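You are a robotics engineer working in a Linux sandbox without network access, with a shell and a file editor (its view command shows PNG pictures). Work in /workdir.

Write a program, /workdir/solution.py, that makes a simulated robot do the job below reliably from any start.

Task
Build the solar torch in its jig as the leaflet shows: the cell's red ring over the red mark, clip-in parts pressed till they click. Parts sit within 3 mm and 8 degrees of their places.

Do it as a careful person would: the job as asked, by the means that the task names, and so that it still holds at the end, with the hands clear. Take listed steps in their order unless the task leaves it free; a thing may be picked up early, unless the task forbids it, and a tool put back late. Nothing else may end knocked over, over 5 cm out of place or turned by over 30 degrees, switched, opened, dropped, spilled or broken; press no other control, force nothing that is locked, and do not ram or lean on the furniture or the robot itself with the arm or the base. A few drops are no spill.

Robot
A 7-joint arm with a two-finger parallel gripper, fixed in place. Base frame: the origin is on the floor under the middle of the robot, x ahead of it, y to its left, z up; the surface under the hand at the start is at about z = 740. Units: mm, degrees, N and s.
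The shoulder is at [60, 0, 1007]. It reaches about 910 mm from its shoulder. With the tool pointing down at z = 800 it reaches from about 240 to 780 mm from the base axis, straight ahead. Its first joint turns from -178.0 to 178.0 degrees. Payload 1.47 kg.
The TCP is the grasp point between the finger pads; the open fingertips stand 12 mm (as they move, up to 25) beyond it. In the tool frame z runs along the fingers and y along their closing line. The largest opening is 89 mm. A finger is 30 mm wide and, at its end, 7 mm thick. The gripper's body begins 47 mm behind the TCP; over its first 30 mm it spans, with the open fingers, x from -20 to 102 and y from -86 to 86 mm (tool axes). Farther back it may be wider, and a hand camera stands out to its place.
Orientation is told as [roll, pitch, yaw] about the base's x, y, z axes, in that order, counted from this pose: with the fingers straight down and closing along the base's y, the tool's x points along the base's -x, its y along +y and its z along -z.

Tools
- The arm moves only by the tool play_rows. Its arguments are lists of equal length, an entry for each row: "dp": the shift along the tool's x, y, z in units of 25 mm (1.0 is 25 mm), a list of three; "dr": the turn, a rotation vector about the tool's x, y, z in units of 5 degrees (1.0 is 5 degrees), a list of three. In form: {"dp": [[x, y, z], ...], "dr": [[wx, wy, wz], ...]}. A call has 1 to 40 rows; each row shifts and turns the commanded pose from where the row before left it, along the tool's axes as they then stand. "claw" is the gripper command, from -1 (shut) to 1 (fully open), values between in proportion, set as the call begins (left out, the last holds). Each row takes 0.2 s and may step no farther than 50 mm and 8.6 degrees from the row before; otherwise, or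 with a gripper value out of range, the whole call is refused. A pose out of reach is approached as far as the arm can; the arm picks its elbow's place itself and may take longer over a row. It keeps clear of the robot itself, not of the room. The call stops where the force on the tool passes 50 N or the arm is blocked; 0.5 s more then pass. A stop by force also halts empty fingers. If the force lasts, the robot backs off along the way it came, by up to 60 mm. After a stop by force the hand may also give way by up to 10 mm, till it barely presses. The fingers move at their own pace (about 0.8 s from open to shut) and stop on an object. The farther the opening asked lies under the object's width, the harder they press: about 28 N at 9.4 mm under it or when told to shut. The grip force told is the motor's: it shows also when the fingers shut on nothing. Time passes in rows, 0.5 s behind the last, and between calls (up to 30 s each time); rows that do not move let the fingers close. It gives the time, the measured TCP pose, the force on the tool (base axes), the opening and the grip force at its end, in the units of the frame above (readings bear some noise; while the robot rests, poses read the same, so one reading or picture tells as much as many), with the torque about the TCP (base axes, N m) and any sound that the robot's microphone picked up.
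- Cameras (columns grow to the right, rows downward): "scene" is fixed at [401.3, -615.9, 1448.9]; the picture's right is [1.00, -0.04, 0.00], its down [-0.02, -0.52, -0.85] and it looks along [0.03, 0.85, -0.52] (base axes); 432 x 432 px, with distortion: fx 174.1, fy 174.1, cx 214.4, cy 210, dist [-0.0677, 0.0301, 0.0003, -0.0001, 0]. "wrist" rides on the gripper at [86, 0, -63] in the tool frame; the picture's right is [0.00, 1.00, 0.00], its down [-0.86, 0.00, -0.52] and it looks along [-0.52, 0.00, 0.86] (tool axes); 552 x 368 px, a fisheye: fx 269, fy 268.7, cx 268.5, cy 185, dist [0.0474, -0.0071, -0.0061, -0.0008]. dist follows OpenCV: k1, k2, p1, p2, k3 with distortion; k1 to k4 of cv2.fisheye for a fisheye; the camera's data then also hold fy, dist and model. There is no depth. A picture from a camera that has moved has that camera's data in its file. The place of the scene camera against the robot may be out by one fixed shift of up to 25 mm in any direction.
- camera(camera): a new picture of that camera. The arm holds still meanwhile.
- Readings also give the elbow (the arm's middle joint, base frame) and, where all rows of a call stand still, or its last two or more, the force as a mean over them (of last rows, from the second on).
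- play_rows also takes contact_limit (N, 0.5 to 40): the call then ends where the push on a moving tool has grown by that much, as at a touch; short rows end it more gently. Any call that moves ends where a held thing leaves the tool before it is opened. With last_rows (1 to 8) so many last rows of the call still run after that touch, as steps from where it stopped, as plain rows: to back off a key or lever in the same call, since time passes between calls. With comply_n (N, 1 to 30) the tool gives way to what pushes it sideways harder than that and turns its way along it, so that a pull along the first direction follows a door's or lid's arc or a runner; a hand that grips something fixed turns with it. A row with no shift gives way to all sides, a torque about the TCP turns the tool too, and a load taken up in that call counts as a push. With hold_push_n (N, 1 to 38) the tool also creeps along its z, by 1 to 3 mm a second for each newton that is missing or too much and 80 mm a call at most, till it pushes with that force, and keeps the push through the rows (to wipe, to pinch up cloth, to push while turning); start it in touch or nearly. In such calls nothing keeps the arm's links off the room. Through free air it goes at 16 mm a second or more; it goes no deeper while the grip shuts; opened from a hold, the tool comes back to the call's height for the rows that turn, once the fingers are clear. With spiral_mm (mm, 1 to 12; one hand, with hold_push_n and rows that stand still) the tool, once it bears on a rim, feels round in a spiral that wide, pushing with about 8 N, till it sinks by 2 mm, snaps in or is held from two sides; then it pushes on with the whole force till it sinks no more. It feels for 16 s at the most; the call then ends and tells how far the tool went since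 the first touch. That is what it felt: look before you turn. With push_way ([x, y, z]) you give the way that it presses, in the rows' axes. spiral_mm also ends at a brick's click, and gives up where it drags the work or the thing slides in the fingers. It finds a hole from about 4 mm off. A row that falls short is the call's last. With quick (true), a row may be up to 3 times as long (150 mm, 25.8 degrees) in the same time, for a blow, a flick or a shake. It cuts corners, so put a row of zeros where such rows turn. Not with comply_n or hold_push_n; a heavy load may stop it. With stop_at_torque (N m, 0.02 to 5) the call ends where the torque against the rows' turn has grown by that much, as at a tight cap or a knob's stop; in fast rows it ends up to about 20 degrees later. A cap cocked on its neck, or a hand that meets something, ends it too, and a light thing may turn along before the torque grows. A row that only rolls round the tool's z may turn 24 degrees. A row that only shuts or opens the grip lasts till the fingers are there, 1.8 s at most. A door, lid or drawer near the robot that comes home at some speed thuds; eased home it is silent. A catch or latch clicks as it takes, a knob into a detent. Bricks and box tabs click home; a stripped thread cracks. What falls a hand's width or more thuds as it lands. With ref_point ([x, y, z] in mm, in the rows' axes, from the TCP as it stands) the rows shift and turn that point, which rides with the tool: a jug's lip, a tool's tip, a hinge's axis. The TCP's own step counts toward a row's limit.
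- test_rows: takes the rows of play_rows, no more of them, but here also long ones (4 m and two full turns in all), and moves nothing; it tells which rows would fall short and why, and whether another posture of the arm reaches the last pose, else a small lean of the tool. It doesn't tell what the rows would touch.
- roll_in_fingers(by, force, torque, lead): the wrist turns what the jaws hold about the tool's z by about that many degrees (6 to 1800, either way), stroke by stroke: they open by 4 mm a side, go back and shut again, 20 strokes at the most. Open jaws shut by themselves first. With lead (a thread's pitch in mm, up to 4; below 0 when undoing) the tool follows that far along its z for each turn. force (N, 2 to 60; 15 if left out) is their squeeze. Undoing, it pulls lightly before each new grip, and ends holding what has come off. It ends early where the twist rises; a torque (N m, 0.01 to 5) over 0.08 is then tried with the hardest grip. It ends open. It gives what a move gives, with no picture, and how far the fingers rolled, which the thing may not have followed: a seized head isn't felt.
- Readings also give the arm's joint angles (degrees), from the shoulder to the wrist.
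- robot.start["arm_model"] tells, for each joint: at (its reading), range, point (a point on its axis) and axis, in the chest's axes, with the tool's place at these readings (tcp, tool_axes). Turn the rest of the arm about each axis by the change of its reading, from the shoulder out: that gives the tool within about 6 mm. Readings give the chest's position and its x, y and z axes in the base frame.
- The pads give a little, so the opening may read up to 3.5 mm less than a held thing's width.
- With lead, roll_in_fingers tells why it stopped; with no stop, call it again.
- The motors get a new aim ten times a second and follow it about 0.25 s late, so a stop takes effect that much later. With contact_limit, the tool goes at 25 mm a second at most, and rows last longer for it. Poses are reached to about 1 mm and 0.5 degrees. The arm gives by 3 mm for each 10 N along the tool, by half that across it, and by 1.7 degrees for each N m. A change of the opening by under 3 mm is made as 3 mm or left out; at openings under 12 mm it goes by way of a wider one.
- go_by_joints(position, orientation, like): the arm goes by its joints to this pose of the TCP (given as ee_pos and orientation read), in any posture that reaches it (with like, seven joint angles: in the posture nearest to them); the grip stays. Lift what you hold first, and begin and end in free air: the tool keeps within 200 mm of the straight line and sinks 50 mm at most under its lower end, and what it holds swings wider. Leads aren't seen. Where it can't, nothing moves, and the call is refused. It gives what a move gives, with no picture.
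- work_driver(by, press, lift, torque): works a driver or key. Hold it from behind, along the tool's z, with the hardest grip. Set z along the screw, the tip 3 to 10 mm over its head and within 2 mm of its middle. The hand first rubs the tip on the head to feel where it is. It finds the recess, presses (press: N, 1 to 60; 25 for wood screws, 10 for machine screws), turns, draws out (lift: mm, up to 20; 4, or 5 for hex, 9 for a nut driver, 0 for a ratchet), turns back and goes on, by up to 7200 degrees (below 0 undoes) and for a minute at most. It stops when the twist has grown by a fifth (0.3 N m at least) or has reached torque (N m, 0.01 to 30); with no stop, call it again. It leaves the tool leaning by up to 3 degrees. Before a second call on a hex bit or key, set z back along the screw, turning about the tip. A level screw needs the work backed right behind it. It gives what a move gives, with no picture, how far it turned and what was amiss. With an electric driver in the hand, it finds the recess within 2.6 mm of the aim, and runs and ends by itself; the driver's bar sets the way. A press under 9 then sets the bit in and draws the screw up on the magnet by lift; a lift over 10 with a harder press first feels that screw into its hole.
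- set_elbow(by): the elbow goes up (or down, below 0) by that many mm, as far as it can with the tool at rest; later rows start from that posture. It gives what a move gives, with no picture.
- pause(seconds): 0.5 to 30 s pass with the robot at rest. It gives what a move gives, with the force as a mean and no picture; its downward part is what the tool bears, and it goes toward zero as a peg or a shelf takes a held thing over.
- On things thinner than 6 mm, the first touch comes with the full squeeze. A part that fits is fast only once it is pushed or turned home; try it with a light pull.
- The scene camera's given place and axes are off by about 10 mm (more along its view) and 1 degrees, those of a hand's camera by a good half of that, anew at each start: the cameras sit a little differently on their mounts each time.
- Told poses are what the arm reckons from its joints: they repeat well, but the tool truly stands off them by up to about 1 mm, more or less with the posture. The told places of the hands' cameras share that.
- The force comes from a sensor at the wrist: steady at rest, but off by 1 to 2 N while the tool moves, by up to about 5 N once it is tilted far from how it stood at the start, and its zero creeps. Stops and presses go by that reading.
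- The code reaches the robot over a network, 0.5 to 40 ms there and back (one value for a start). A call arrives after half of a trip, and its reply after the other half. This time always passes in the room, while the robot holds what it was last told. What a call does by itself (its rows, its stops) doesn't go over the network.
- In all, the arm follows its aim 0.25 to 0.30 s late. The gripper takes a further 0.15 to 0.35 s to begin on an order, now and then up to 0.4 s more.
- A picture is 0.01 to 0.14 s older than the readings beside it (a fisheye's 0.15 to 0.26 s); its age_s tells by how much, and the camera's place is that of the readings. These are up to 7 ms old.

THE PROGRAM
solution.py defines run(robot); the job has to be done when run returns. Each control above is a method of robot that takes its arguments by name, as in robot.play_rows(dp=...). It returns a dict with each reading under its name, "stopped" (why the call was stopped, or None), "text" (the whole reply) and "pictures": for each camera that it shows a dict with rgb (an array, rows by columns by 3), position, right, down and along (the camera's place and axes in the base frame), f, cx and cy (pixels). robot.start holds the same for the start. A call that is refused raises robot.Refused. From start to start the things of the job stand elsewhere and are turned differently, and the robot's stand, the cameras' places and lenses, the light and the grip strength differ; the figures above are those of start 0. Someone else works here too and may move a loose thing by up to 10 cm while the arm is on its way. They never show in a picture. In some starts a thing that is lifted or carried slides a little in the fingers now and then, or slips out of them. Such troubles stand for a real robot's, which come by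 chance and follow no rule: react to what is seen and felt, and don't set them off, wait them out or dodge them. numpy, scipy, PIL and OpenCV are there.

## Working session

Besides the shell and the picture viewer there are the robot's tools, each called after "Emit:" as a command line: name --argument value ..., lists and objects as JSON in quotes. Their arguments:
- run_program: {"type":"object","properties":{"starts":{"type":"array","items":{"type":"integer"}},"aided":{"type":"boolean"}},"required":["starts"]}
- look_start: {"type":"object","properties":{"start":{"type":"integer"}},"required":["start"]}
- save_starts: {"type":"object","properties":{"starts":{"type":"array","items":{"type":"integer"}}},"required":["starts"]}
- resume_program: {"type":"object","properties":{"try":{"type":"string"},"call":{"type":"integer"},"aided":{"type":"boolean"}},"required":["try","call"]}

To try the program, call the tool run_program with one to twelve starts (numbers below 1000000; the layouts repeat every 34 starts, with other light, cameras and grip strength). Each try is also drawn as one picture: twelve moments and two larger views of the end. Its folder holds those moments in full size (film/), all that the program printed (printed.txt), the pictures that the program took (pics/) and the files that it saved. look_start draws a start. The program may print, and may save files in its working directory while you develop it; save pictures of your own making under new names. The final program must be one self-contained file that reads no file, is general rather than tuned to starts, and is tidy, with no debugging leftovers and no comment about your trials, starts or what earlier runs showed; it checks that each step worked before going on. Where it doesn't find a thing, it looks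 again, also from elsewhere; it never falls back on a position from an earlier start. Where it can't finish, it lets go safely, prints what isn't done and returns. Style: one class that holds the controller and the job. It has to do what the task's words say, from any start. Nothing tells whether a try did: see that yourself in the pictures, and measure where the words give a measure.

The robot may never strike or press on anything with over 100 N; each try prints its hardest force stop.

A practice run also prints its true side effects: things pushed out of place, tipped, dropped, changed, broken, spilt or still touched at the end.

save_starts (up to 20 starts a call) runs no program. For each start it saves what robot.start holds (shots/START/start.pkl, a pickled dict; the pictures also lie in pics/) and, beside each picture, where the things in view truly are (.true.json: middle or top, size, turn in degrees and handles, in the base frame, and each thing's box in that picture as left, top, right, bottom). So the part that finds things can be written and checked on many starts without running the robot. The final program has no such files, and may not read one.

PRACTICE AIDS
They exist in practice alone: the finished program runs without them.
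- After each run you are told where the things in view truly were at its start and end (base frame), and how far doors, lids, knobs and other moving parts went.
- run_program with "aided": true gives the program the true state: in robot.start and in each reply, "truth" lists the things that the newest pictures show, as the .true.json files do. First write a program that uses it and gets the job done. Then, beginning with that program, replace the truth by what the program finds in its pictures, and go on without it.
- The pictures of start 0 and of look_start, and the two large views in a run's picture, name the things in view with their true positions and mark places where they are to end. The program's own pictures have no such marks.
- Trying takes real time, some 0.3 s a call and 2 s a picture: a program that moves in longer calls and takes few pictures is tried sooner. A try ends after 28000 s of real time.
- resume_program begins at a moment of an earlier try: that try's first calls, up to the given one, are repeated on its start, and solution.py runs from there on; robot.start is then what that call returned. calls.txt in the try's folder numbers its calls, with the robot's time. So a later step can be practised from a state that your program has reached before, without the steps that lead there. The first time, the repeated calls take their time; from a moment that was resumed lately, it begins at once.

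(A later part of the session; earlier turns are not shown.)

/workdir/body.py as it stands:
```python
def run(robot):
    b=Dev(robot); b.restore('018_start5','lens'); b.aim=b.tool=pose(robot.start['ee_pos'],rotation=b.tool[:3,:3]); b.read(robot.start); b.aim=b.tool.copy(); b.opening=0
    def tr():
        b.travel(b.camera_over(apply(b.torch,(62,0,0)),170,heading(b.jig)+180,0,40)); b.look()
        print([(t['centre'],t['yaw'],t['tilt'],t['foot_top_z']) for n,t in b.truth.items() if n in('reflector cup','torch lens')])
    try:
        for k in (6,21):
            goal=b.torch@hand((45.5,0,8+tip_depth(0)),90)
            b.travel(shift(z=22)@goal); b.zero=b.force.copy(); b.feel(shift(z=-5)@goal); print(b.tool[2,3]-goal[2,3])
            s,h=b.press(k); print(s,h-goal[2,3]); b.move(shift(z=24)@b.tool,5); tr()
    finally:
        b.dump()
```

```bash
cd /workdir; cat build.sh; wc -l src/*.py; cat src/a_head.py src/b_shapes.py
```

```text
#!/bin/bash
# dev build: production source (without its run) + hooks + body.py
cd /workdir; cat $(ls src/*.py | grep -v z_run) devhook.py devlib.py ${1:-body.py} > solution.py; python3 -m py_compile solution.py
  215 src/a_head.py
  268 src/b_shapes.py
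  114 src/c_parts.py
  250 src/d_ctrl.py
  292 src/e_survey.py
  233 src/f_handle.py
  137 src/g_job.py
    4 src/z_run.py
 1513 total
"""Builds the solar torch in its jig, guided by the wrist camera and the force sensor.

Frames: the torch's x runs from its tail to its head, z points up and the origin lies in the middle
of the plane in which the two shells meet. Poses are 4x4 matrices; units are mm, degrees and N.
"""
from itertools import product
from types import SimpleNamespace

import cv2
import numpy as np
from scipy.ndimage import gaussian_filter1d
from scipy.spatial import ConvexHull
from scipy.spatial.transform import Rotation

DOWN = np.diag([-1.0, 1.0, -1.0])
UP = np.array([0.0, 0.0, 1.0])
CAMERA = np.array([[0.0, -0.8558, -0.5173, 86.1],      # the wrist camera in the tool's frame
                   [1.0, 0.0, 0.0, 0.0],
                   [0.0, -0.5173, 0.8558, -62.7],
                   [0.0, 0.0, 0.0, 1.0]])
SHOULDER = np.array([60.0, 0.0])
OPEN = 89.0
CLEAR_HEIGHT = 120.0
LEAN = 45.0
SAG, DRIFT = 0.4, 0.16        # how far the arm gives, upward and outward, for each newton of pressing


# ---------------------------------------------------------------------------------- geometry

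def turn(vector):
    """Rotation matrix of a rotation vector in degrees."""
    return cv2.Rodrigues(np.radians(np.asarray(vector, float)))[0]


def turn_vector(matrix):
    return np.degrees(Rotation.from_matrix(matrix).as_rotvec())


def pose(position=(0, 0, 0), yaw=0.0, pitch=0.0, rotation=None):
    out = np.eye(4)
    out[:3, :3] = turn([0, 0, yaw]) @ turn([0, pitch, 0]) if rotation is None else rotation
    out[:3, 3] = position
    return out


def shift(x=0.0, y=0.0, z=0.0):
    return pose((x, y, z))


def apply(frame, points):
    return np.asarray(points, float) @ frame[:3, :3].T + frame[:3, 3]


def inverse(frame):
    return pose(-frame[:3, :3].T @ frame[:3, 3], rotation=frame[:3, :3].T)


def heading(frame):
    return float(np.degrees(np.arctan2(frame[1, 0], frame[0, 0])))


def wrap(angle):
    return (angle + 180.0) % 360.0 - 180.0


def unit(vectors):
    vectors = np.asarray(vectors, float)
    return vectors / (np.linalg.norm(vectors, axis=-1, keepdims=True) + 1e-12)


def along_axis(position, axis):
    """A frame with x along an axis and y level."""
    return pose(position, np.degrees(np.arctan2(axis[1], axis[0])), -elevation(axis))


def elevation(axis):
    return float(np.degrees(np.arctan2(axis[2], np.hypot(axis[0], axis[1]))))


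def hand(position, yaw, pitch=0.0):
    """Pose of the tool. With yaw 0 its camera stands on the -x side and looks towards +x."""
    return pose(position, yaw, pitch) @ pose(rotation=DOWN)


def tip_depth(gap):
    """How far the fingertips stand beyond the TCP at this opening."""
    return np.sqrt(55.0 ** 2 - (gap / 2 - 9.0) ** 2) - 29.85


def azimuth(position):
    return float(np.degrees(np.arctan2(position[1] - SHOULDER[1], position[0] - SHOULDER[0])))


def yaw_and_lean(tool):
    """Splits the tool's turn into a yaw and a lean from the upright."""
    axis = np.cross(UP, -tool[:3, 2])
    lean = unit(axis) * np.degrees(np.arctan2(np.linalg.norm(axis), -tool[2, 2]))
    return heading(turn(-lean) @ tool[:3, :3] @ DOWN), lean


def wrist_angle(tool):
    """The angle that the last joint takes at this pose of the tool."""
    return wrap(azimuth(tool[:3, 3]) + 180.0 - yaw_and_lean(tool)[0])


# ----------------------------------------------------------------------------------- cameras

def project(view, points):
    """Pixels of points that are given in the camera's own axes."""
    radius = np.hypot(points[..., 0], points[..., 1]) + 1e-9
    k = view.dist
    if view.fisheye:
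        angle = np.arctan2(radius, points[..., 2])
        a2 = angle * angle
        bent = angle * (1 + a2 * (k[0] + a2 * (k[1] + a2 * (k[2] + a2 * k[3]))))
    else:
        slope = np.minimum(radius / np.maximum(points[..., 2], 1e-6), 3.0)
        bent = slope * (1 + k[0] * slope ** 2 + k[1] * slope ** 4)
    return points[..., :2] * (bent / radius)[..., None] * view.focal + view.centre


def pixels(view, points):
    """Pixels of points that are given in the base frame."""
    return project(view, (np.asarray(points, float) - view.pose[:3, 3]) @ view.pose[:3, :3])


def rays(view, where):
    """Directions, in the base frame, of pixels of the wrist camera."""
    plane = (np.asarray(where, float) - view.centre) / view.focal
    bent = np.linalg.norm(plane, axis=-1, keepdims=True) + 1e-9
    angle, k = bent, view.dist
    for _ in range(6):
        a2 = angle * angle
        angle = bent / (1 + a2 * (k[0] + a2 * (k[1] + a2 * (k[2] + a2 * k[3]))))
    return np.concatenate([plane * np.sin(angle) / bent, np.cos(angle)], -1) @ view.pose[:3, :3].T


def sample(image, where, outside=0.0):
    where = np.asarray(where, np.float32)
    grid = where if where.ndim == 3 else where[None]
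    out = cv2.remap(image, grid[..., 0], grid[..., 1], cv2.INTER_LINEAR,
                    borderMode=cv2.BORDER_CONSTANT, borderValue=outside)
    return out if where.ndim == 3 else out[0]


def cue(view, name):
    """A picture in which one kind of surface stands out."""
    if name not in view.cues:
        red, green, blue = cv2.split(view.rgb)
        view.cues[name] = {
            "any": lambda: view.rgb,
            "light": lambda: red,
            "dark": lambda: -np.maximum(red, green),
            "red": lambda: red - np.maximum(green, blue),
            "orange": lambda: red - blue,
            "yellow": lambda: (red + green) / 2 - blue,
            "green": lambda: green - (red + blue) / 2,
            "leaf": lambda: green - blue,
            "blue": lambda: blue - (red + green) / 2,
            "rim": lambda: 1.5 * green - blue,
        }[name]()
    return view.cues[name]


def plan_view(view, image, frame, x_range, y_range, step):
    """The image as seen from above in the x-y plane of a frame, and where that is in sight."""
    xs, ys = np.meshgrid(np.arange(*x_range, step), np.arange(*y_range, step))
    where = pixels(view, apply(frame, np.dstack([xs, ys, np.zeros_like(xs)])))
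    return sample(image, where), sample(view.clear, where)


def best_views(views, point, count=4):
    """The numbers of the nearest views that have a point in plain sight."""
    in_sight = [k for k, view in enumerate(views)
                if sample(view.clear, pixels(view, point + 12 * np.vstack([np.eye(3), -np.eye(3)]))).mean() > 0.8]
    return sorted(in_sight, key=lambda k: np.linalg.norm(views[k].pose[:3, 3] - point))[:count]


def cover(view, name):
    """Per pixel, from 0 to 1: how much it looks like this material."""
    red, green, blue = cv2.split(cv2.GaussianBlur(view.rgb, (0, 0), 0.7) + 4)
    ramp = lambda value, low, high: ((value - low) / (high - low)).clip(0, 1)
    return {
        "bench": lambda: ramp(red / green, 0.8, 0.65) * ramp(np.abs(blue / green - 1), 0.4, 0.3),
        "grey": lambda: ramp(red / green, 0.65, 0.85) * ramp(blue / green, 0.5, 0.65) * ramp(red, 25, 50),
        "yellow": lambda: ramp(blue / green, 0.65, 0.45) * ramp(red / green, 0.75, 0.9) * ramp(red / green, 1.5, 1.3),
        "green": lambda: ramp(blue / green, 0.8, 0.62) * ramp(red / green, 0.8, 0.65),
        "orange": lambda: ramp(red / green, 1.3, 1.7) * ramp(red / blue, 1.6, 2.2),
        "other": lambda: 1 - cover(view, "bench"),
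        "blue": lambda: ramp(blue / green, 1.15, 1.35) * ramp(blue / red, 1.2, 1.4),
    }[name]()


def best_matches(plan, outline, angles, count, step):
    """Where a filled outline with a free margin matches a map best: score, column, row and angle of each place."""
    size = np.linalg.norm(outline, axis=1).max()
    half = int((size + 9) / step) + 2
    scores = []
    for angle in angles:
        filled = np.zeros((2 * half + 1,) * 2, np.uint8)
        corners = np.asarray(outline) @ turn([0, 0, angle])[:2, :2].T / step + half
        cv2.fillPoly(filled, [np.round(corners * 16).astype(np.int32)], 1, shift=4)
        away = cv2.distanceTransform(1 - filled, cv2.DIST_L2, 3) * step
        border = (away > 3) & (away <= 9)
        scores.append(cv2.filter2D(plan, -1, filled / filled.sum() - border / border.sum(),
                                   borderType=cv2.BORDER_CONSTANT))
    best, which = np.max(scores, 0), np.argmax(scores, 0)
    found = []
    for _ in range(count):
        _, score, _, (column, row) = cv2.minMaxLoc(best)
        found.append((score, column, row, angles[which[row, column]]))
        cv2.circle(best, (column, row), int((size + 10) / step), -1, -1)
    return found




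# ------------------------------------------------------------------------------------ shapes

def solid(corners, look="any", creases=True):
    """A convex body with its faces and edges; look names the cue that shows its outline."""
    corners = np.asarray(corners, float)
    hull = ConvexHull(corners)
    normals = hull.equations[:, :3]
    edges = [(np.delete(face, k), i, j) for i, face in enumerate(hull.simplices)
             for k, j in enumerate(hull.neighbors[i]) if j > i and normals[i] @ normals[j] < 0.99995]
    ends, left, right = (np.array(column) for column in zip(*edges))
    start, span = corners[ends[:, 0]], corners[ends[:, 1]] - corners[ends[:, 0]]
    counts = np.ceil(np.linalg.norm(span, axis=1) / 2.5).astype(int)
    owner = np.repeat(np.arange(len(counts)), counts)
    share = np.concatenate([(np.arange(n) + 0.5) / n for n in counts])
    _, distinct = np.unique(hull.equations.round(4), axis=0, return_index=True)
    return SimpleNamespace(planes=hull.equations[distinct], corners=corners[hull.vertices], look=look,
                           creases=creases, points=start[owner] + span[owner] * share[:, None],
                           tangents=unit(span)[owner], left=normals[left][owner], right=normals[right][owner])


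def box(xs, ys, zs, look="any", creases=True):
    return solid([(x, y, z) for x in xs for y in ys for z in zs], look, creases)


def turned(profile, look="any", arc=(0, 360), sides=32, creases=False):
    """A body of revolution about x, from pairs of x and radius."""
    angles = np.radians(np.linspace(*arc, sides + 1))
    return solid([(x, r * np.cos(a), r * np.sin(a)) for x, r in profile for a in angles], look, creases)


def line(corners, look, kind="step", closed=False, spacing=2.0):
    """Points along a level line. A step falls off to the right of its way; a ridge is a bright strip."""
    corners = np.asarray(corners, float)
    points, tangents = [], []
    for a, b in zip(corners, np.roll(corners, -1, 0) if closed else corners[1:]):
        count = max(1, int(round(np.linalg.norm(b - a) / spacing)))
        points.extend(a + (b - a) * (np.arange(count)[:, None] + 0.5) / count)
        tangents.extend([unit(b - a)] * count)
    return SimpleNamespace(points=np.array(points), tangents=np.array(tangents),
                           outward=np.cross(tangents, UP), look=look, kind=kind)


def patch(xs, ys, z, look, kind="step", spacing=2.0):
    return line([(xs[0], ys[0], z), (xs[1], ys[0], z), (xs[1], ys[1], z), (xs[0], ys[1], z)],
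                look, kind, True, spacing)


def ring(x, y, z, radius, look, kind="step", count=20):
    angles = np.linspace(0, 2 * np.pi, count, endpoint=False)
    reach = radius / np.cos(np.pi / count)
    return line([(x + reach * np.cos(a), y + reach * np.sin(a), z) for a in angles], look, kind, True, 99.0)


def hoop(x, radius, look, kind="step", count=40):
    """A circle about the x axis."""
    flat = ring(0, 0, 0, radius, look, kind, count)
    return SimpleNamespace(points=np.roll(flat.points, 1, 1) + [x, 0, 0], tangents=np.roll(flat.tangents, 1, 1),
                           outward=np.roll(flat.outward, 1, 1), look=look, kind=kind)


def shape(solids=(), lines=(), bulk=None):
    """A figure: bodies that show and hide edges, lines drawn on them, and the room that it takes."""
    solids = list(solids)
    return SimpleNamespace(solids=solids, lines=list(lines), bulk=list(solids if bulk is None else bulk))


def fingers(gap, grown=0.0, look=None):
    """The fingers and their links in the tool's frame."""
    tip, inner, g = tip_depth(gap), gap / 2, grown
    return shape(part for s in (1, -1) for part in (
        box((-15 - g, 15 + g), (s * (inner - g), s * (inner + 6.5 + g)), (tip - 38, tip + g), look, False),
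        box((-13 - g, 13 + g), (s * (inner + 5), s * (inner + 14 + g)), (tip - 40, tip - 16 + g), None),
        solid([(x, s * y, z) for x in (-20 - g, 20 + g) for y, z in (
            (inner + 2 - g, tip - 38 + g), (inner + 22 + g, tip - 38 + g), (inner + 42 + g, tip - 54),
            (inner + 42 + g, -80), (0, -80), (inner * 0.6, tip - 62))], None)))


def gripper(gap):
    """The bodies of the whole hand: fingers, palm, camera and wrist."""
    return fingers(gap).solids + [box((-22, 22), (-48, 48), (-80, -47)), box((20, 104), (-35, 35), (-95, -47)),
                                  box((-52, 52), (-52, 52), (-260, -80))]


def gather(things, points=()):
    """Bodies in their frames and loose points, merged for quick tests of distance."""
    bodies = [(body, frame) for solids, frame in things for body in solids]
    planes = [body.planes @ inverse(frame) for body, frame in bodies]
    return SimpleNamespace(planes=np.vstack(planes), firsts=np.cumsum([0] + [len(p) for p in planes[:-1]]),
                           points=np.vstack([apply(frame, body.points[::2]) for body, frame in bodies]
                                            + [np.reshape(points, (-1, 3))]))


def distance(fixed, moving, frame):
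    """About how far two gathered sets of bodies stand apart, the second of them in a frame."""
    def nearest(bodies, points):
        heights = points @ bodies.planes[:, :3].T + bodies.planes[:, 3]
        return np.maximum.reduceat(heights, bodies.firsts, 1).min()
    return min(nearest(fixed, apply(frame, moving.points)), nearest(moving, apply(inverse(frame), fixed.points)))


def depth_in(body, points):
    """How deep points lie in a body (below zero outside)."""
    return -(points @ body.planes[:, :3].T + body.planes[:, 3]).max(-1)


def hidden_by(body, points, eye):
    """Whether a body stands between the eye and points."""
    height = points @ body.planes[:, :3].T + body.planes[:, 3] + 0.1
    climb = body.planes[:, :3] @ eye + body.planes[:, 3] + 0.1 - height
    share = -height / np.where(np.abs(climb) < 1e-9, 1e-9, climb)
    return (np.where(climb < 0, share, 0).max(1).clip(0) < np.where(climb >= 0, share, 1).min(1).clip(max=1))


def visible_edges(figure, frame, view, others):
    """The lines and the bodies' edges of a figure that show in a view."""
    eye = apply(inverse(frame), view.pose[:3, 3])
    found = [(part, None) for part in figure.lines]
    for body in figure.solids:
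        if body.look is None:
            continue
        sight = unit(eye - body.points)
        left, right = (sight * body.left).sum(1), (sight * body.right).sum(1)
        sharp = (body.left * body.right).sum(1) < 0.8
        crease = body.creases & sharp & (left > 0.08) & (right > 0.08)
        for keep, look in ((left * right < 0, body.look), (crease, "any")):
            found.append((SimpleNamespace(points=body.points[keep], tangents=body.tangents[keep], look=look,
                                          outward=unit(body.left + body.right)[keep], kind="step"), body))
    groups = {}
    for part, owner in found:
        keep = np.ones(len(part.points), bool)
        for body in figure.solids:
            if body is not owner:
                keep &= ~hidden_by(body, part.points, eye)
                if owner is not None:
                    keep &= depth_in(body, part.points) < -0.1
        groups.setdefault((part.look, part.kind), []).append(
            np.hstack([part.points, part.tangents, part.outward])[keep])
    for (look, kind), rows in groups.items():
        rows = np.vstack(rows)
        for other, place in others:
            local = apply(inverse(place) @ frame, rows[:, :3])
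            other_eye = apply(inverse(place), view.pose[:3, 3])
            rows = rows[~np.any([hidden_by(body, local, other_eye) for body in other.bulk], 0)]
        if len(rows):
            yield rows, look, kind


def trace_edges(figure, frame, view, reach, others=()):
    """Looks for a figure's edges within reach (pixels) of where they should show.

    Returns a row for each point: its place on the figure, the pixel found, the normal and a weight.
    """
    result = [np.zeros((0, 8))]
    offsets = np.arange(-reach - 3, reach + 3.01, 0.5)
    for rows, look, kind in visible_edges(figure, frame, view, others):
        points = rows[:, :3]
        at = pixels(view, apply(frame, points))
        run = pixels(view, apply(frame, points + 0.2 * rows[:, 3:6])) - at
        along = unit(run)
        normal = along[:, ::-1] * [1, -1]
        out = pixels(view, apply(frame, points + 0.2 * rows[:, 6:])) - at
        normal *= np.where((normal * out).sum(1) < 0, -1, 1)[:, None]
        keep = (sample(view.lit, at) > 0.99) & (np.linalg.norm(run, axis=1) > 0.04)
        if not keep.any():
            continue
        points, at, along, normal = points[keep], at[keep], along[keep], normal[keep]
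        comb = at[:, None] + offsets[None, :, None] * normal[:, None]
        profile = sum(sample(cue(view, look), comb + k * along[:, None]) for k in (-1, 0, 1)) / 3
        if kind == "ridge":
            response = -12 * gaussian_filter1d(profile, 3.0, 1, order=2, mode="nearest", truncate=5)
        else:
            response = -2 * gaussian_filter1d(profile, 1.5, 1, order=1, mode="nearest")
            if look == "any":
                response = np.sqrt((response ** 2).mean(2))
        middle, before, after = response[:, 6:-6], response[:, 5:-7], response[:, 7:-5]
        peaks = np.where((middle >= before) & (middle > after), middle.clip(0), 0)
        best = (np.sqrt(peaks) * np.exp(-0.5 * (offsets[6:-6] / reach) ** 2)).argmax(1)
        index = np.arange(len(best)), best
        bend = np.minimum(before[index] - 2 * middle[index] + after[index], -1e-6)
        found = offsets[6:-6][best] + (0.25 * (before[index] - after[index]) / bend).clip(-0.5, 0.5)
        weight = ((peaks[index] - 2.0) / 6.0).clip(0, 1)
        result.append(np.column_stack([points, at + found[:, None] * normal, normal, weight]))
    return np.vstack(result)


def unknown(view, things):
    """Per pixel: whether it shows neither a known thing nor the edge of a known plate."""
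    known = np.zeros(view.clear.shape, np.uint8)
    for figure, frame in things:
        for body in figure.bulk:
            if np.ptp(body.corners[:, 1]) > 70 > np.ptp(body.corners[:, 2]):
                for at in pixels(view, apply(frame, body.points)).clip(-999, 999).astype(int):
                    cv2.circle(known, at.tolist(), 1, 1, -1)
            else:
                corners = pixels(view, apply(frame, body.corners)).clip(-999, 999).astype(np.int32)
                cv2.fillConvexPoly(known, cv2.convexHull(corners), 1)
    return view.clear * (1 - cv2.dilate(known, np.ones((7, 7))))


def unexplained(view, things):
    """The edges in a picture that no known thing accounts for, as cosine and sine of their doubled angle."""
    level = np.log(cv2.GaussianBlur(view.rgb[..., 0] + view.rgb[..., 1], (0, 0), 0.8) + 60)
    gx, gy = (cv2.Sobel(level, -1, *order) / 8 for order in ((1, 0), (0, 1)))
    weight = unknown(view, things) / (gx * gx + gy * gy + 0.035 ** 2)
    return np.dstack([gx * gx - gy * gy, 2 * gx * gy]) * weight[..., None]


def circle_scores(views, fields, centres, axes, radius):
    """How well the edges in the pictures follow each of many circles."""
    across = unit(np.cross(axes, [0.01, 0.02, 1.0]))
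    angles = np.linspace(0, 2 * np.pi, 24, endpoint=False)[None, :, None]
    points = centres[:, None] + radius * (across[:, None] * np.cos(angles) + np.cross(axes, across)[:, None] * np.sin(angles))
    total = 0
    for view, field in zip(views, fields):
        at = pixels(view, points).astype(np.float32)
        run = np.roll(at, -1, 1) - np.roll(at, 1, 1)
        field = sample(field, at)
        u, v = run[..., 0], run[..., 1]
        total += (((v * v - u * u) * field[..., 0] - 2 * u * v * field[..., 1]) / (u * u + v * v + 1.0)).mean(1)
    return total / len(views)


def evolve(rate, images, centres, axes, lever, count):
    """Breeds the best of many middles and axes, on ever sharper images, and returns them as frames."""
    random = np.random.default_rng(0)
    for blur, spread, keep, cell in ((3.5, 2.5, 1000, 3), (2.5, 2.0, 600, 3), (2.0, 1.3, 400, 3), (1.5, 0.8, 200, 4),
                                     (1.0, 0.5, 100, 4), (1.0, 0, count, 6)):
        order = np.argsort(-rate([cv2.GaussianBlur(image, (0, 0), blur) for image in images], centres, axes))
        niche = np.round(np.hstack([centres, lever * axes]) / cell)[order]
        best = order[np.sort(np.unique(niche, axis=0, return_index=True)[1])[:keep]]
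        jitter = np.tile(np.arange(12) > 0, len(best))[:, None] * spread
        centres = np.repeat(centres[best], 12, 0) + jitter * random.normal(size=(len(jitter), 3))
        axes = unit(np.repeat(axes[best], 12, 0) + jitter / lever * random.normal(size=(len(jitter), 3)))
    return [along_axis(centre, axis) for centre, axis in zip(centres[::12], axes[::12])]


def search_cup(views, fields, spot, height):
    """The likeliest frames of the reflector, by its rim, mouth and neck, resting up to a height over a spot."""
    def rate(blurred, centres, axes):
        return sum(weight * circle_scores(views, blurred, centres + x * axes, axes, radius)
                   for x, radius, weight in ((0, 22.8, 2), (1.3, 19.4, 1), (-24.8, 8, 1)))

    random = np.random.default_rng(1)
    axes = unit(random.normal(size=(20000, 3)))
    level = np.hypot(axes[:, 0], axes[:, 1])
    resting = np.maximum(23 * level + 1.3, 25 * axes[:, 2] + 8 * level)
    centres = spot + random.uniform((-22, -22, -1), (22, 22, height), axes.shape) + resting[:, None] * UP
    return evolve(rate, fields, centres + axes * [8, 8, 0], axes, 23, 8)


def search_outline(views, covers, outline, spot):
    """The likeliest frames, at any height and slope round a spot, of an outline that is filled with a colour."""
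    corners = np.column_stack([outline, np.zeros(len(outline))])
    border = line(corners, None, closed=True, spacing=np.ptp(corners[:, 0]) / 8).points[:, :2]
    size = np.abs(border).max(0)
    points = np.vstack([border * (1 - 2.5 / size), border * (1 + 4 / size)])
    weights = np.repeat([1.0, -0.7], len(border))

    def rate(blurred, centres, axes):
        across = unit(np.cross(UP, axes))
        at = centres[:, None] + points[:, :1] * axes[:, None] + points[:, 1:] * across[:, None]
        return sum(sample(image, pixels(view, at)) for view, image in zip(views, blurred)) @ weights

    random = np.random.default_rng(1)
    axes = unit(random.normal(size=(12000, 3)) * [1, 1, 0.25])
    return evolve(rate, covers, spot + random.uniform((-20, -20, 0), (20, 20, 70), axes.shape), axes, size[0], 4)
```

```bash
cd /workdir; cat src/c_parts.py src/d_ctrl.py
```

```text
# ---------------------------------------------------------------------------- the kit's parts

def both_sides(xs, ys, zs, look="any"):
    return [box(xs, (s * ys[0], s * ys[1]), zs, look) for s in (1, -1)]


def saddle(xs):
    cheek = [(19.1, 22.7), (19.1, 31), (21.9, 34.1), (30, 34.1), (30, 22.7)]
    return [box(xs, (-30, 30), (8, 22.7))] + [solid([(x, s * y, z) for x in xs for y, z in cheek]) for s in (1, -1)]


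def end_stop(side, top):
    section = [(83.5, 8), (83.5, top - 3), (85.6, top), (92.9, top), (92.9, 8)]
    return solid([(side * x, y, z) for x, z in section for y in (-18, 18)])


def shell_wall(inset):
    """The line of the lower shell's wall, from one side of the head round the tail to the other."""
    side = [(-82.4 + inset, 19.8), (36, 19.8), (40, 22.8), (45, 24.8), (52, 26.1), (60, 26.7), (66, 26.8)]
    return [(x, y - inset, 0) for x, y in side[::-1]] + [(x, inset - y, 0) for x, y in side]


HEAD_PROFILE = [(33, 17.0), (36, 19.3), (40, 22.6), (45, 24.8), (52, 26.1), (60, 26.7), (68, 26.8), (76, 26.3),
                (83, 25.4)]

JIG = shape([box((-107.5, 107.5), (-39.6, 39.6), (0, 8), None), *saddle((-74.9, -56.9)), *saddle((7, 25)),
             box((59.9, 79.9), (-16, 16), (8, 13.4)), end_stop(-1, 35.1), end_stop(1, 26.4),
             *(box((x - 3, x + 3), (y - 3, y + 3), (8, 9), None) for x in (-100, 100) for y in (-32, 32))],
            [patch((-107.5, 107.5), (-39.6, 39.6), 8, "light", spacing=2.5)])
JIG_PLATE = shape([], [patch((-107.5, 107.5), (-39.6, 39.6), 8, "light", spacing=4)])
HOLDER = shape([], [patch((-120, 120), (-45, 45), 14, "light", spacing=4)],
               [box((-120, 120), (-45, 45), (0, 14)), box((38.7, 46), (-0.5, 25.5), (14, 38)),
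                box((60, 69.7), (1, 24), (14, 16.5)), box((67.5, 69.7), (1, 24), (14, 20.5)),
                box((-11, 1), (14, 26), (14, 21.5))])


LEAFLET = shape([], [], [solid([(x, y, z) for x in (-215, 215) for y, z in ((0, 0), (153, 265), (195, 0))])])


def rectangle(x, y):
    return [(-x, -y), (x, -y), (x, y), (-x, y)]


def disc(radius):
    return [(radius * np.cos(angle), radius * np.sin(angle)) for angle in np.radians(range(0, 360, 20))]


def half_shell(side, look):
    """The outside of a shell: side is -1 for the lower one and 1 for the upper one."""
    section = [(19.7, 0), (19.3, 9), (17.5, 14.5), (13, 17)]
    body = solid([(x, s * y, side * z) for x in (-82.3, 36) for s in (1, -1) for y, z in section], look, False)
    return [body, turned(HEAD_PROFILE, look, (0, 180 * side), 16)]


SHELL_OUTLINE = [(x, y) for x, y, _ in shell_wall(0)] + [(83, -25), (83, 25)]
GREEN = shape([*both_sides((-83, 36), (18, 19.8), (-17, -0.3), None), box((-5.5, -3.5), (-5, 5), (-17, -0.7), None)],
              [line(shell_wall(0.9), "green", "ridge"), patch((-19.3, -6.2), (-7.1, 7.1), -15, "red", spacing=1.0),
               *(line([(x, -4, -0.2), (x, 4, -0.2)], "light", "ridge", spacing=0.7) for x in (-74, -4.3))],
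              half_shell(-1, None))
YELLOW = shape(half_shell(1, "yellow"), [ring(15, 0, 17.51, 4, "dark"),
                                         *(patch((x - 2.5, x + 2.5), (-3, 3), 17.52, "red", spacing=0.8)
                                           for x in (-59.3, -14.3))])
CELL = shape([turned([(-32.3, 8.2), (-31.5, 9.1), (31.5, 9.1), (32.3, 8.2)], "any")])
BOARD = shape([box((-5.7, 5.7), (-5.7, 5.7), (1.6, 10.5), None)],
              [patch((-15.5, 15.5), (-13.6, 13.6), 1.6, "green", spacing=1.5), ring(0, 0, 14.6, 2.4, "light")],
              [box((-15.5, 15.5), (-13.5, 13.5), (0, 1.6)), box((-6, 6), (-6, 6), (1.6, 14.6))])
BARE_BOARD = shape([box((-15.5, 15.5), (-13.6, 13.6), (0, 1.6), "any", False)])
PANEL = shape([], [patch((-32, 32), (-13, 13), 3, "dark")], [box((-32, 32), (-13, 13), (0, 3))])
LENS = shape([turned([(-1.5, 23), (1.5, 23)])])
BUTTON = shape([solid(turned([(0, 6.5), (9.3, 6.5), (10, 5.8)], sides=20).corners[:, ::-1], "orange", False)])
REFLECTOR = shape([turned([(-1.3, 22.8), (1.3, 22.8)]), turned([(-24.8, 8), (-18.6, 8)], creases=True),
                   turned([(-18.6, 7.9), (-14, 12.7), (-8, 16.7), (-1.3, 20)])], [hoop(1.32, 19.4, "any")])


def part(figure, seat, width, tips, hover, gate, along=0.0, squeeze=12.0, home=None, colour=None, outline=None,
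         rest=pose(), tops=(), clips=False, ledge=None, in_hand=None):
    """What the job needs to know of a part.

    seat: its frame in the torch; home: its frame in the holder; rest: its frame when it lies on the bench;
    width, tips, along: how wide it is between the fingers, and how high and where along it their tips stand;
    squeeze: how far under that width the fingers are told to go; colour, outline: how it looks from above;
    hover: a height over the seat at which it touches nothing; gate: it has gone in if it gets lower than this,
    or if the fingertips get down to the ledge of the torch; in_hand: how it looks between the fingers;
    tops: x and z of points on it once it is home, with the hand's yaw to touch them; clips: it has to click.
    """
    return SimpleNamespace(**locals())


PARTS = {
    "green shell": part(GREEN, pose(), 39.6, -15, 18, 2.5, along=-24, colour="green", outline=SHELL_OUTLINE,
                        rest=pose((0, 0, 22.5), pitch=-4.2)),
    "cell": part(CELL, shift(-39.7, 0, -6), 18, -2, 19, 8.0, home=pose((-75, -24, 18), 180), colour="blue",
                 outline=rectangle(32, 9), rest=shift(z=9), tops=[(-39.7, 2.5, 180)], clips=True, ledge=3.4),
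    "switch board": part(BOARD, shift(15.3, 0, -1.2), 12, 5.8, 8, 2.2, home=shift(-5, 20, 22), colour="green",
                         outline=rectangle(15, 13), in_hand=BARE_BOARD),
    "reflector": part(REFLECTOR, shift(69.8), 45.6, -3.5, 14, 1.0, outline=disc(20), tops=[(43.5, 8, 90)], ledge=0),
    "lens": part(LENS, shift(76.3), 46, -3.5, 14, 1.0, along=11, home=shift(104, 14, 26), outline=disc(23),
                 tops=[(87.7, 22.2, 180), (43.5, 8, 90)], ledge=0),
    "yellow shell": part(YELLOW, pose(), 39.6, 3, 14, 6.0, along=-10, colour="yellow", outline=SHELL_OUTLINE,
                         tops=[(-37, 17.4, 180)], clips=True),
    "solar panel": part(PANEL, shift(-36.8, 0, 17.4), 26, -0.3, 8, 4.0, squeeze=4, home=shift(-75, 22, 22),
                        colour="blue", outline=rectangle(32, 13), tops=[(-37, 20.3, 180)], clips=True),
    "push button": part(BUTTON, shift(15, 0, 17.1), 13, 3.5, 10, 5.0, squeeze=4, colour="orange", outline=disc(6.5),
                        tops=[(15, 27.1, 180)], clips=True),
}
FIGURES = {"jig": JIG, "holder": HOLDER, "leaflet": LEAFLET, **{name: spec.figure for name, spec in PARTS.items()}}
LOOSE = ("push button", "reflector", "yellow shell")
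SWINGING = ("green shell", "reflector", "yellow shell")       # these are held away from their middle of mass
ROUND = ("reflector", "lens", "push button")
SURE = {"green shell": 0.55, "cell": 0.55, "switch board": 0.6, "reflector": 0.52, "lens": 0.3, "yellow shell": 0.5,
        "solar panel": 0.6, "push button": 0.55}        # the share of a part's edges that has to be found
SEARCH = [(0, 0), (1, 0), (-1, 0), (0, 1), (0, -1), (2, 0), (-2, 0), (3, 0), (-3, 0)]


class Trouble(Exception):
    """A step that can't be finished."""


class Miss(Trouble):
    """Something went wrong that may be put right by trying again."""


class TorchBuilder:
    """Moves the arm, finds the parts and puts the torch together."""

    def __init__(self, robot):
        self.robot = robot
        self.mount = CAMERA.copy()
        self.table = 740.0
        self.opening = OPEN
        self.zero = np.zeros(3)
        self.snaps = 0
        self.where, self.leads = {}, {}
        self.taken, self.astray, self.done = set(), set(), []
        self.holding = None
        self.read(robot.start)
        self.aim = self.tool.copy()

    # ------------------------------------------------------------------------------- the arm

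    def note(self, *words):
        pass

    def read(self, reply):
        self.reply = reply
        attitude = Rotation.from_euler("xyz", reply["orientation"], degrees=True).as_matrix()
        self.tool = pose(reply["ee_pos"], rotation=attitude @ DOWN)
        self.gap = reply["finger_gap"]
        self.snaps += any(sound in str(reply.get("heard")) for sound in ("snap", "click"))
        self.force = np.array(reply.get("mean force", reply["force"]), float)
        return reply

    def rows(self, path):
        steps = [inverse(a) @ b for a, b in zip([self.aim] + path, path)]
        return {"dp": [(step[:3, 3] / 25).tolist() for step in steps],
                "dr": [(turn_vector(step[:3, :3]) / 5).tolist() for step in steps]}

    def play(self, path, rest=0, **options):
        """Takes the tool through a list of poses, a row each, and then rests for some rows."""
        path = list(path)
        path += [path[-1] if path else self.aim] * rest
        for first in range(0, len(path), 40):
            chunk = path[first:first + 40]
            reply = self.read(self.robot.play_rows(**self.rows(chunk), **options))
            if reply["stopped"]:
                self.aim = self.tool.copy()
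                return False
            self.aim = chunk[-1].copy()
        return True

    def path_to(self, goal, step=40.0, start=None):
        """Rows along a straight line; the hand turns the way round that its last joint allows."""
        start = self.aim if start is None else start
        (yaw, lean), (goal_yaw, goal_lean) = yaw_and_lean(start), yaw_and_lean(goal)
        way = goal[:3, 3] - start[:3, 3]
        swing = wrap(goal_yaw - yaw)
        if abs(swing) > 25:
            bearing = wrap(azimuth(goal[:3, 3]) - azimuth(start[:3, 3]))
            swing += 360 * round((bearing - wrist_angle(goal) + wrist_angle(start) - swing) / 360)
        angle = abs(swing) + np.linalg.norm(goal_lean - lean)
        count = int(max(1, np.ceil(np.linalg.norm(way) / step), np.ceil(angle / 8)))
        shares = np.arange(1, count + 1) / count
        return [pose(start[:3, 3] + way * s,
                     rotation=turn(lean + (goal_lean - lean) * s) @ turn([0, 0, yaw + swing * s]) @ DOWN)
                for s in shares]

    def run_through(self, path):
        """Moves through free air and comes to rest."""
        if not self.play(path, 3):
            raise Miss("the arm was stopped: " + str(self.reply["stopped"]))
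        self.aim = self.tool.copy()

    def move(self, goal, step=40.0):
        self.run_through(self.path_to(goal, step))

    def passes(self, path):
        """Whether the hand keeps clear of the leaflet at these poses."""
        if "leaflet" not in self.where:
            return True
        leaflet = gather([(LEAFLET.bulk, self.where["leaflet"])])
        hand_bodies = gather([(gripper(self.opening), pose())])
        return all(distance(leaflet, hand_bodies, step) > 8 for step in path)

    def travel(self, goal, step=40.0):
        """Goes to a pose at a height that clears everything on the bench."""
        for level in self.table + CLEAR_HEIGHT + np.array([0, 40, 80, 120, 160]):
            start, end = (shift(z=max(0, level - frame[2, 3])) @ frame for frame in (self.aim, goal))
            path = self.path_to(end, step, start)
            if self.passes(path[:-1]):
                break
        self.run_through(self.path_to(start, 20) + path + self.path_to(goal, 20, end))

    def align(self, goal, tolerance=0.3, tries=5):
        """Corrects the tool's pose till it reads as asked; a small detour frees the sticking joints."""
        for count in range(tries):
            miss = inverse(goal) @ self.tool
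            errors = *miss[:2, 3], miss[2, 3] / 2, *turn_vector(miss[:3, :3])
            if np.abs(errors).max() < tolerance * (1 + 0.15 * count):
                break
            self.run_through([goal @ pose((1.2, 1.2, -2.0), 0.8)] * 2 + [goal])

    def feel(self, goal, limit=3.0, step=1.0):
        """Goes slowly to a pose; tells whether something was met on the way."""
        met = not self.play(self.path_to(goal, step), 2, contact_limit=limit)
        if met:
            self.play([], 3)
        else:
            self.aim = self.tool.copy()
        return met

    def touch(self, goal):
        """Comes down with shut fingers onto what is expected at a pose; tells how much higher it was met."""
        self.set_gap(0)
        self.travel(shift(z=20) @ goal)
        self.align(shift(z=20) @ goal, 0.5, 3)
        self.zero = self.force.copy()
        self.feel(shift(z=-4) @ goal)
        return self.tool[2, 3] - goal[2, 3]

    def press(self, limit):
        """Presses straight down, harder and harder, till something snaps; then takes the load off.

        Returns how far the tool has sunk.
        """
        start, spot, snaps = self.aim, self.tool[:3, 3], self.snaps
        outward = unit([*(spot[:2] - SHOULDER), 0])
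        for force in np.arange(6, limit + 1, 5):
            done = self.snaps > snaps
            step = (spot - self.tool[:3, 3]) * [1, 1, 0] - (force - self.load()) * (SAG * UP + DRIFT * outward)
            if not self.play(self.path_to(shift(*step) @ self.aim, 1.5), 2) or done:
                break
        height = self.tool[2, 3] + 0.03 * self.load()
        self.move(shift(z=height + 0.5 - spot[2]) @ start, 2)
        return spot[2] - height

    def load(self):
        """The force with which the tool presses along its fingers."""
        return float((self.zero - self.force) @ self.tool[:3, 2])

    def swing_to(self, goal):
        """Goes by the joints to an upright pose, in the posture with the elbow up."""
        like = [azimuth(goal[:3, 3]), 0, 0, 100, 0, 80, wrist_angle(goal)]
        self.read(self.robot.go_by_joints(position=goal[:3, 3].tolist(), like=like,
                                          orientation=[0.0, 0.0, yaw_and_lean(goal)[0]]))
        self.aim = self.tool.copy()

    def set_gap(self, gap):
        if gap != self.opening:
            self.opening = gap
            self.play([], 1, claw=float(np.clip(2 * gap / OPEN - 1, -1, 1)))

    # ---------------------------------------------------------------------------- the camera

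    def look(self):
        """A picture of the wrist camera; the arm has to be at rest."""
        picture = self.robot.camera(camera="wrist")["pictures"]["wrist"]
        return self.wrist_view(picture, self.tool[:3, 3], self.gap)

    def wrist_view(self, picture, position, gap):
        view = self.plain_view(picture)
        view.tool = pose(position, rotation=view.pose[:3, :3] @ CAMERA[:3, :3].T)
        view.pose = view.tool @ self.mount
        view.gap = gap
        view.hand = fingers(gap, 1.5)
        view.lit[np.linalg.norm(np.dstack(np.meshgrid(*map(np.arange, view.lit.shape[::-1]))) - view.centre,
                                axis=2) > 1.05 * view.focal[0]] = 0
        view.clear = view.lit.copy()
        for body in fingers(gap, 5.0).solids:
            outline = cv2.convexHull(pixels(view, apply(view.tool, body.corners)).astype(np.int32))
            cv2.fillConvexPoly(view.clear, outline, 0.0)
        return view

    @staticmethod
    def plain_view(picture):
        rgb = np.asarray(picture["rgb"], np.float32)
        axes = np.array([picture["right"], picture["down"], picture["along"]], float).T
        lit = np.zeros(rgb.shape[:2], np.float32)
        lit[5:-5, 5:-5] = 1
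        return SimpleNamespace(rgb=rgb, lit=lit, clear=lit, cues={}, dist=picture.get("dist", (0, 0, 0, 0)),
                               pose=pose(picture["position"], rotation=Rotation.from_matrix(axes).as_matrix()),
                               focal=np.array([picture["f"], picture.get("fy", picture["f"])]),
                               centre=np.array([picture["cx"], picture["cy"]]),
                               fisheye=picture.get("model") == "fisheye")

    def fit(self, views, targets, reaches=(6, 4, 2.5, 2), others=(), calibrate=False):
        """Moves figures till their edges match the pictures.

        A target has a figure, a frame and a slack: how far it may shift along and turn about a gauge's axes.
        A held target's frame counts from the tool. With calibrate, the camera's mount is fitted too.
        Each target gets its new frame and a score: the share of its edges that were found.
        """
        slack = np.concatenate([t.slack for t in targets] + [np.array([8, 8, 8, 1.5, 1.5, 1.5]) * calibrate])
        free = np.flatnonzero(slack)
        starts, mount = [t.frame for t in targets], self.mount

        def frames(state):
            moves = [pose(part[:3], rotation=turn(part[3:])) for part in state.reshape(-1, 6)]
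            return [t.gauge @ m @ inverse(t.gauge) @ start for t, m, start in zip(targets, moves, starts)], mount @ moves[-1]

        def misses(state, traces):
            placed, camera = frames(state)
            out = []
            for k, view, trace in traces:
                relative = inverse(camera if targets[k].held else view.tool @ camera) @ placed[k]
                out.append(((project(view, apply(relative, trace[:, :3])) - trace[:, 3:5]) * trace[:, 5:7]).sum(1))
            return np.concatenate(out)

        state = np.zeros(len(slack))
        for reach in reaches:
            placed, camera = frames(state)
            traces = []
            for view in views:
                view.pose = view.tool @ camera
                for k, target in enumerate(targets):
                    frame = view.tool @ placed[k] if target.held else placed[k]
                    traces.append((k, view, trace_edges(target.figure, frame, view, reach,
                                                        [*others, (view.hand, view.tool)])))
            weight = np.concatenate([trace[:, 7] for _, _, trace in traces])
            for scale in (reach / 2, reach / 3, reach / 4):
                miss = misses(state, traces)
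                slope = np.column_stack([(misses(state + 0.01 * np.eye(len(state))[i], traces) - miss) / 0.01
                                         for i in free])
                trust = 0.25 * weight / (1 + (miss / scale) ** 2) ** 2
                prior = 1 / slack[free] ** 2
                state[free] -= np.linalg.solve(slope.T @ (slope * trust[:, None]) + np.diag(prior),
                                               slope.T @ (trust * miss) + prior * state[free])
        placed, self.mount = frames(state)
        matched = weight * (np.abs(misses(state, traces)) < 0.9)
        owner = np.concatenate([np.full(len(trace), k) for k, _, trace in traces])
        points = np.vstack([trace[:, :3] for _, _, trace in traces])
        for view in views:
            view.pose = view.tool @ self.mount
        for k, target in enumerate(targets):
            target.frame = placed[k]
            target.points, target.matched = points[owner == k], matched[owner == k]
            target.score = target.matched.sum() / max(20, len(target.matched))
        return targets[0]

    @staticmethod
    def target(figure, frame, slack, gauge=None, held=False):
        gauge = pose(frame[:3, 3]) if gauge is None else gauge
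        return SimpleNamespace(figure=figure, frame=frame, slack=np.array(slack, float), gauge=gauge, held=held)
```

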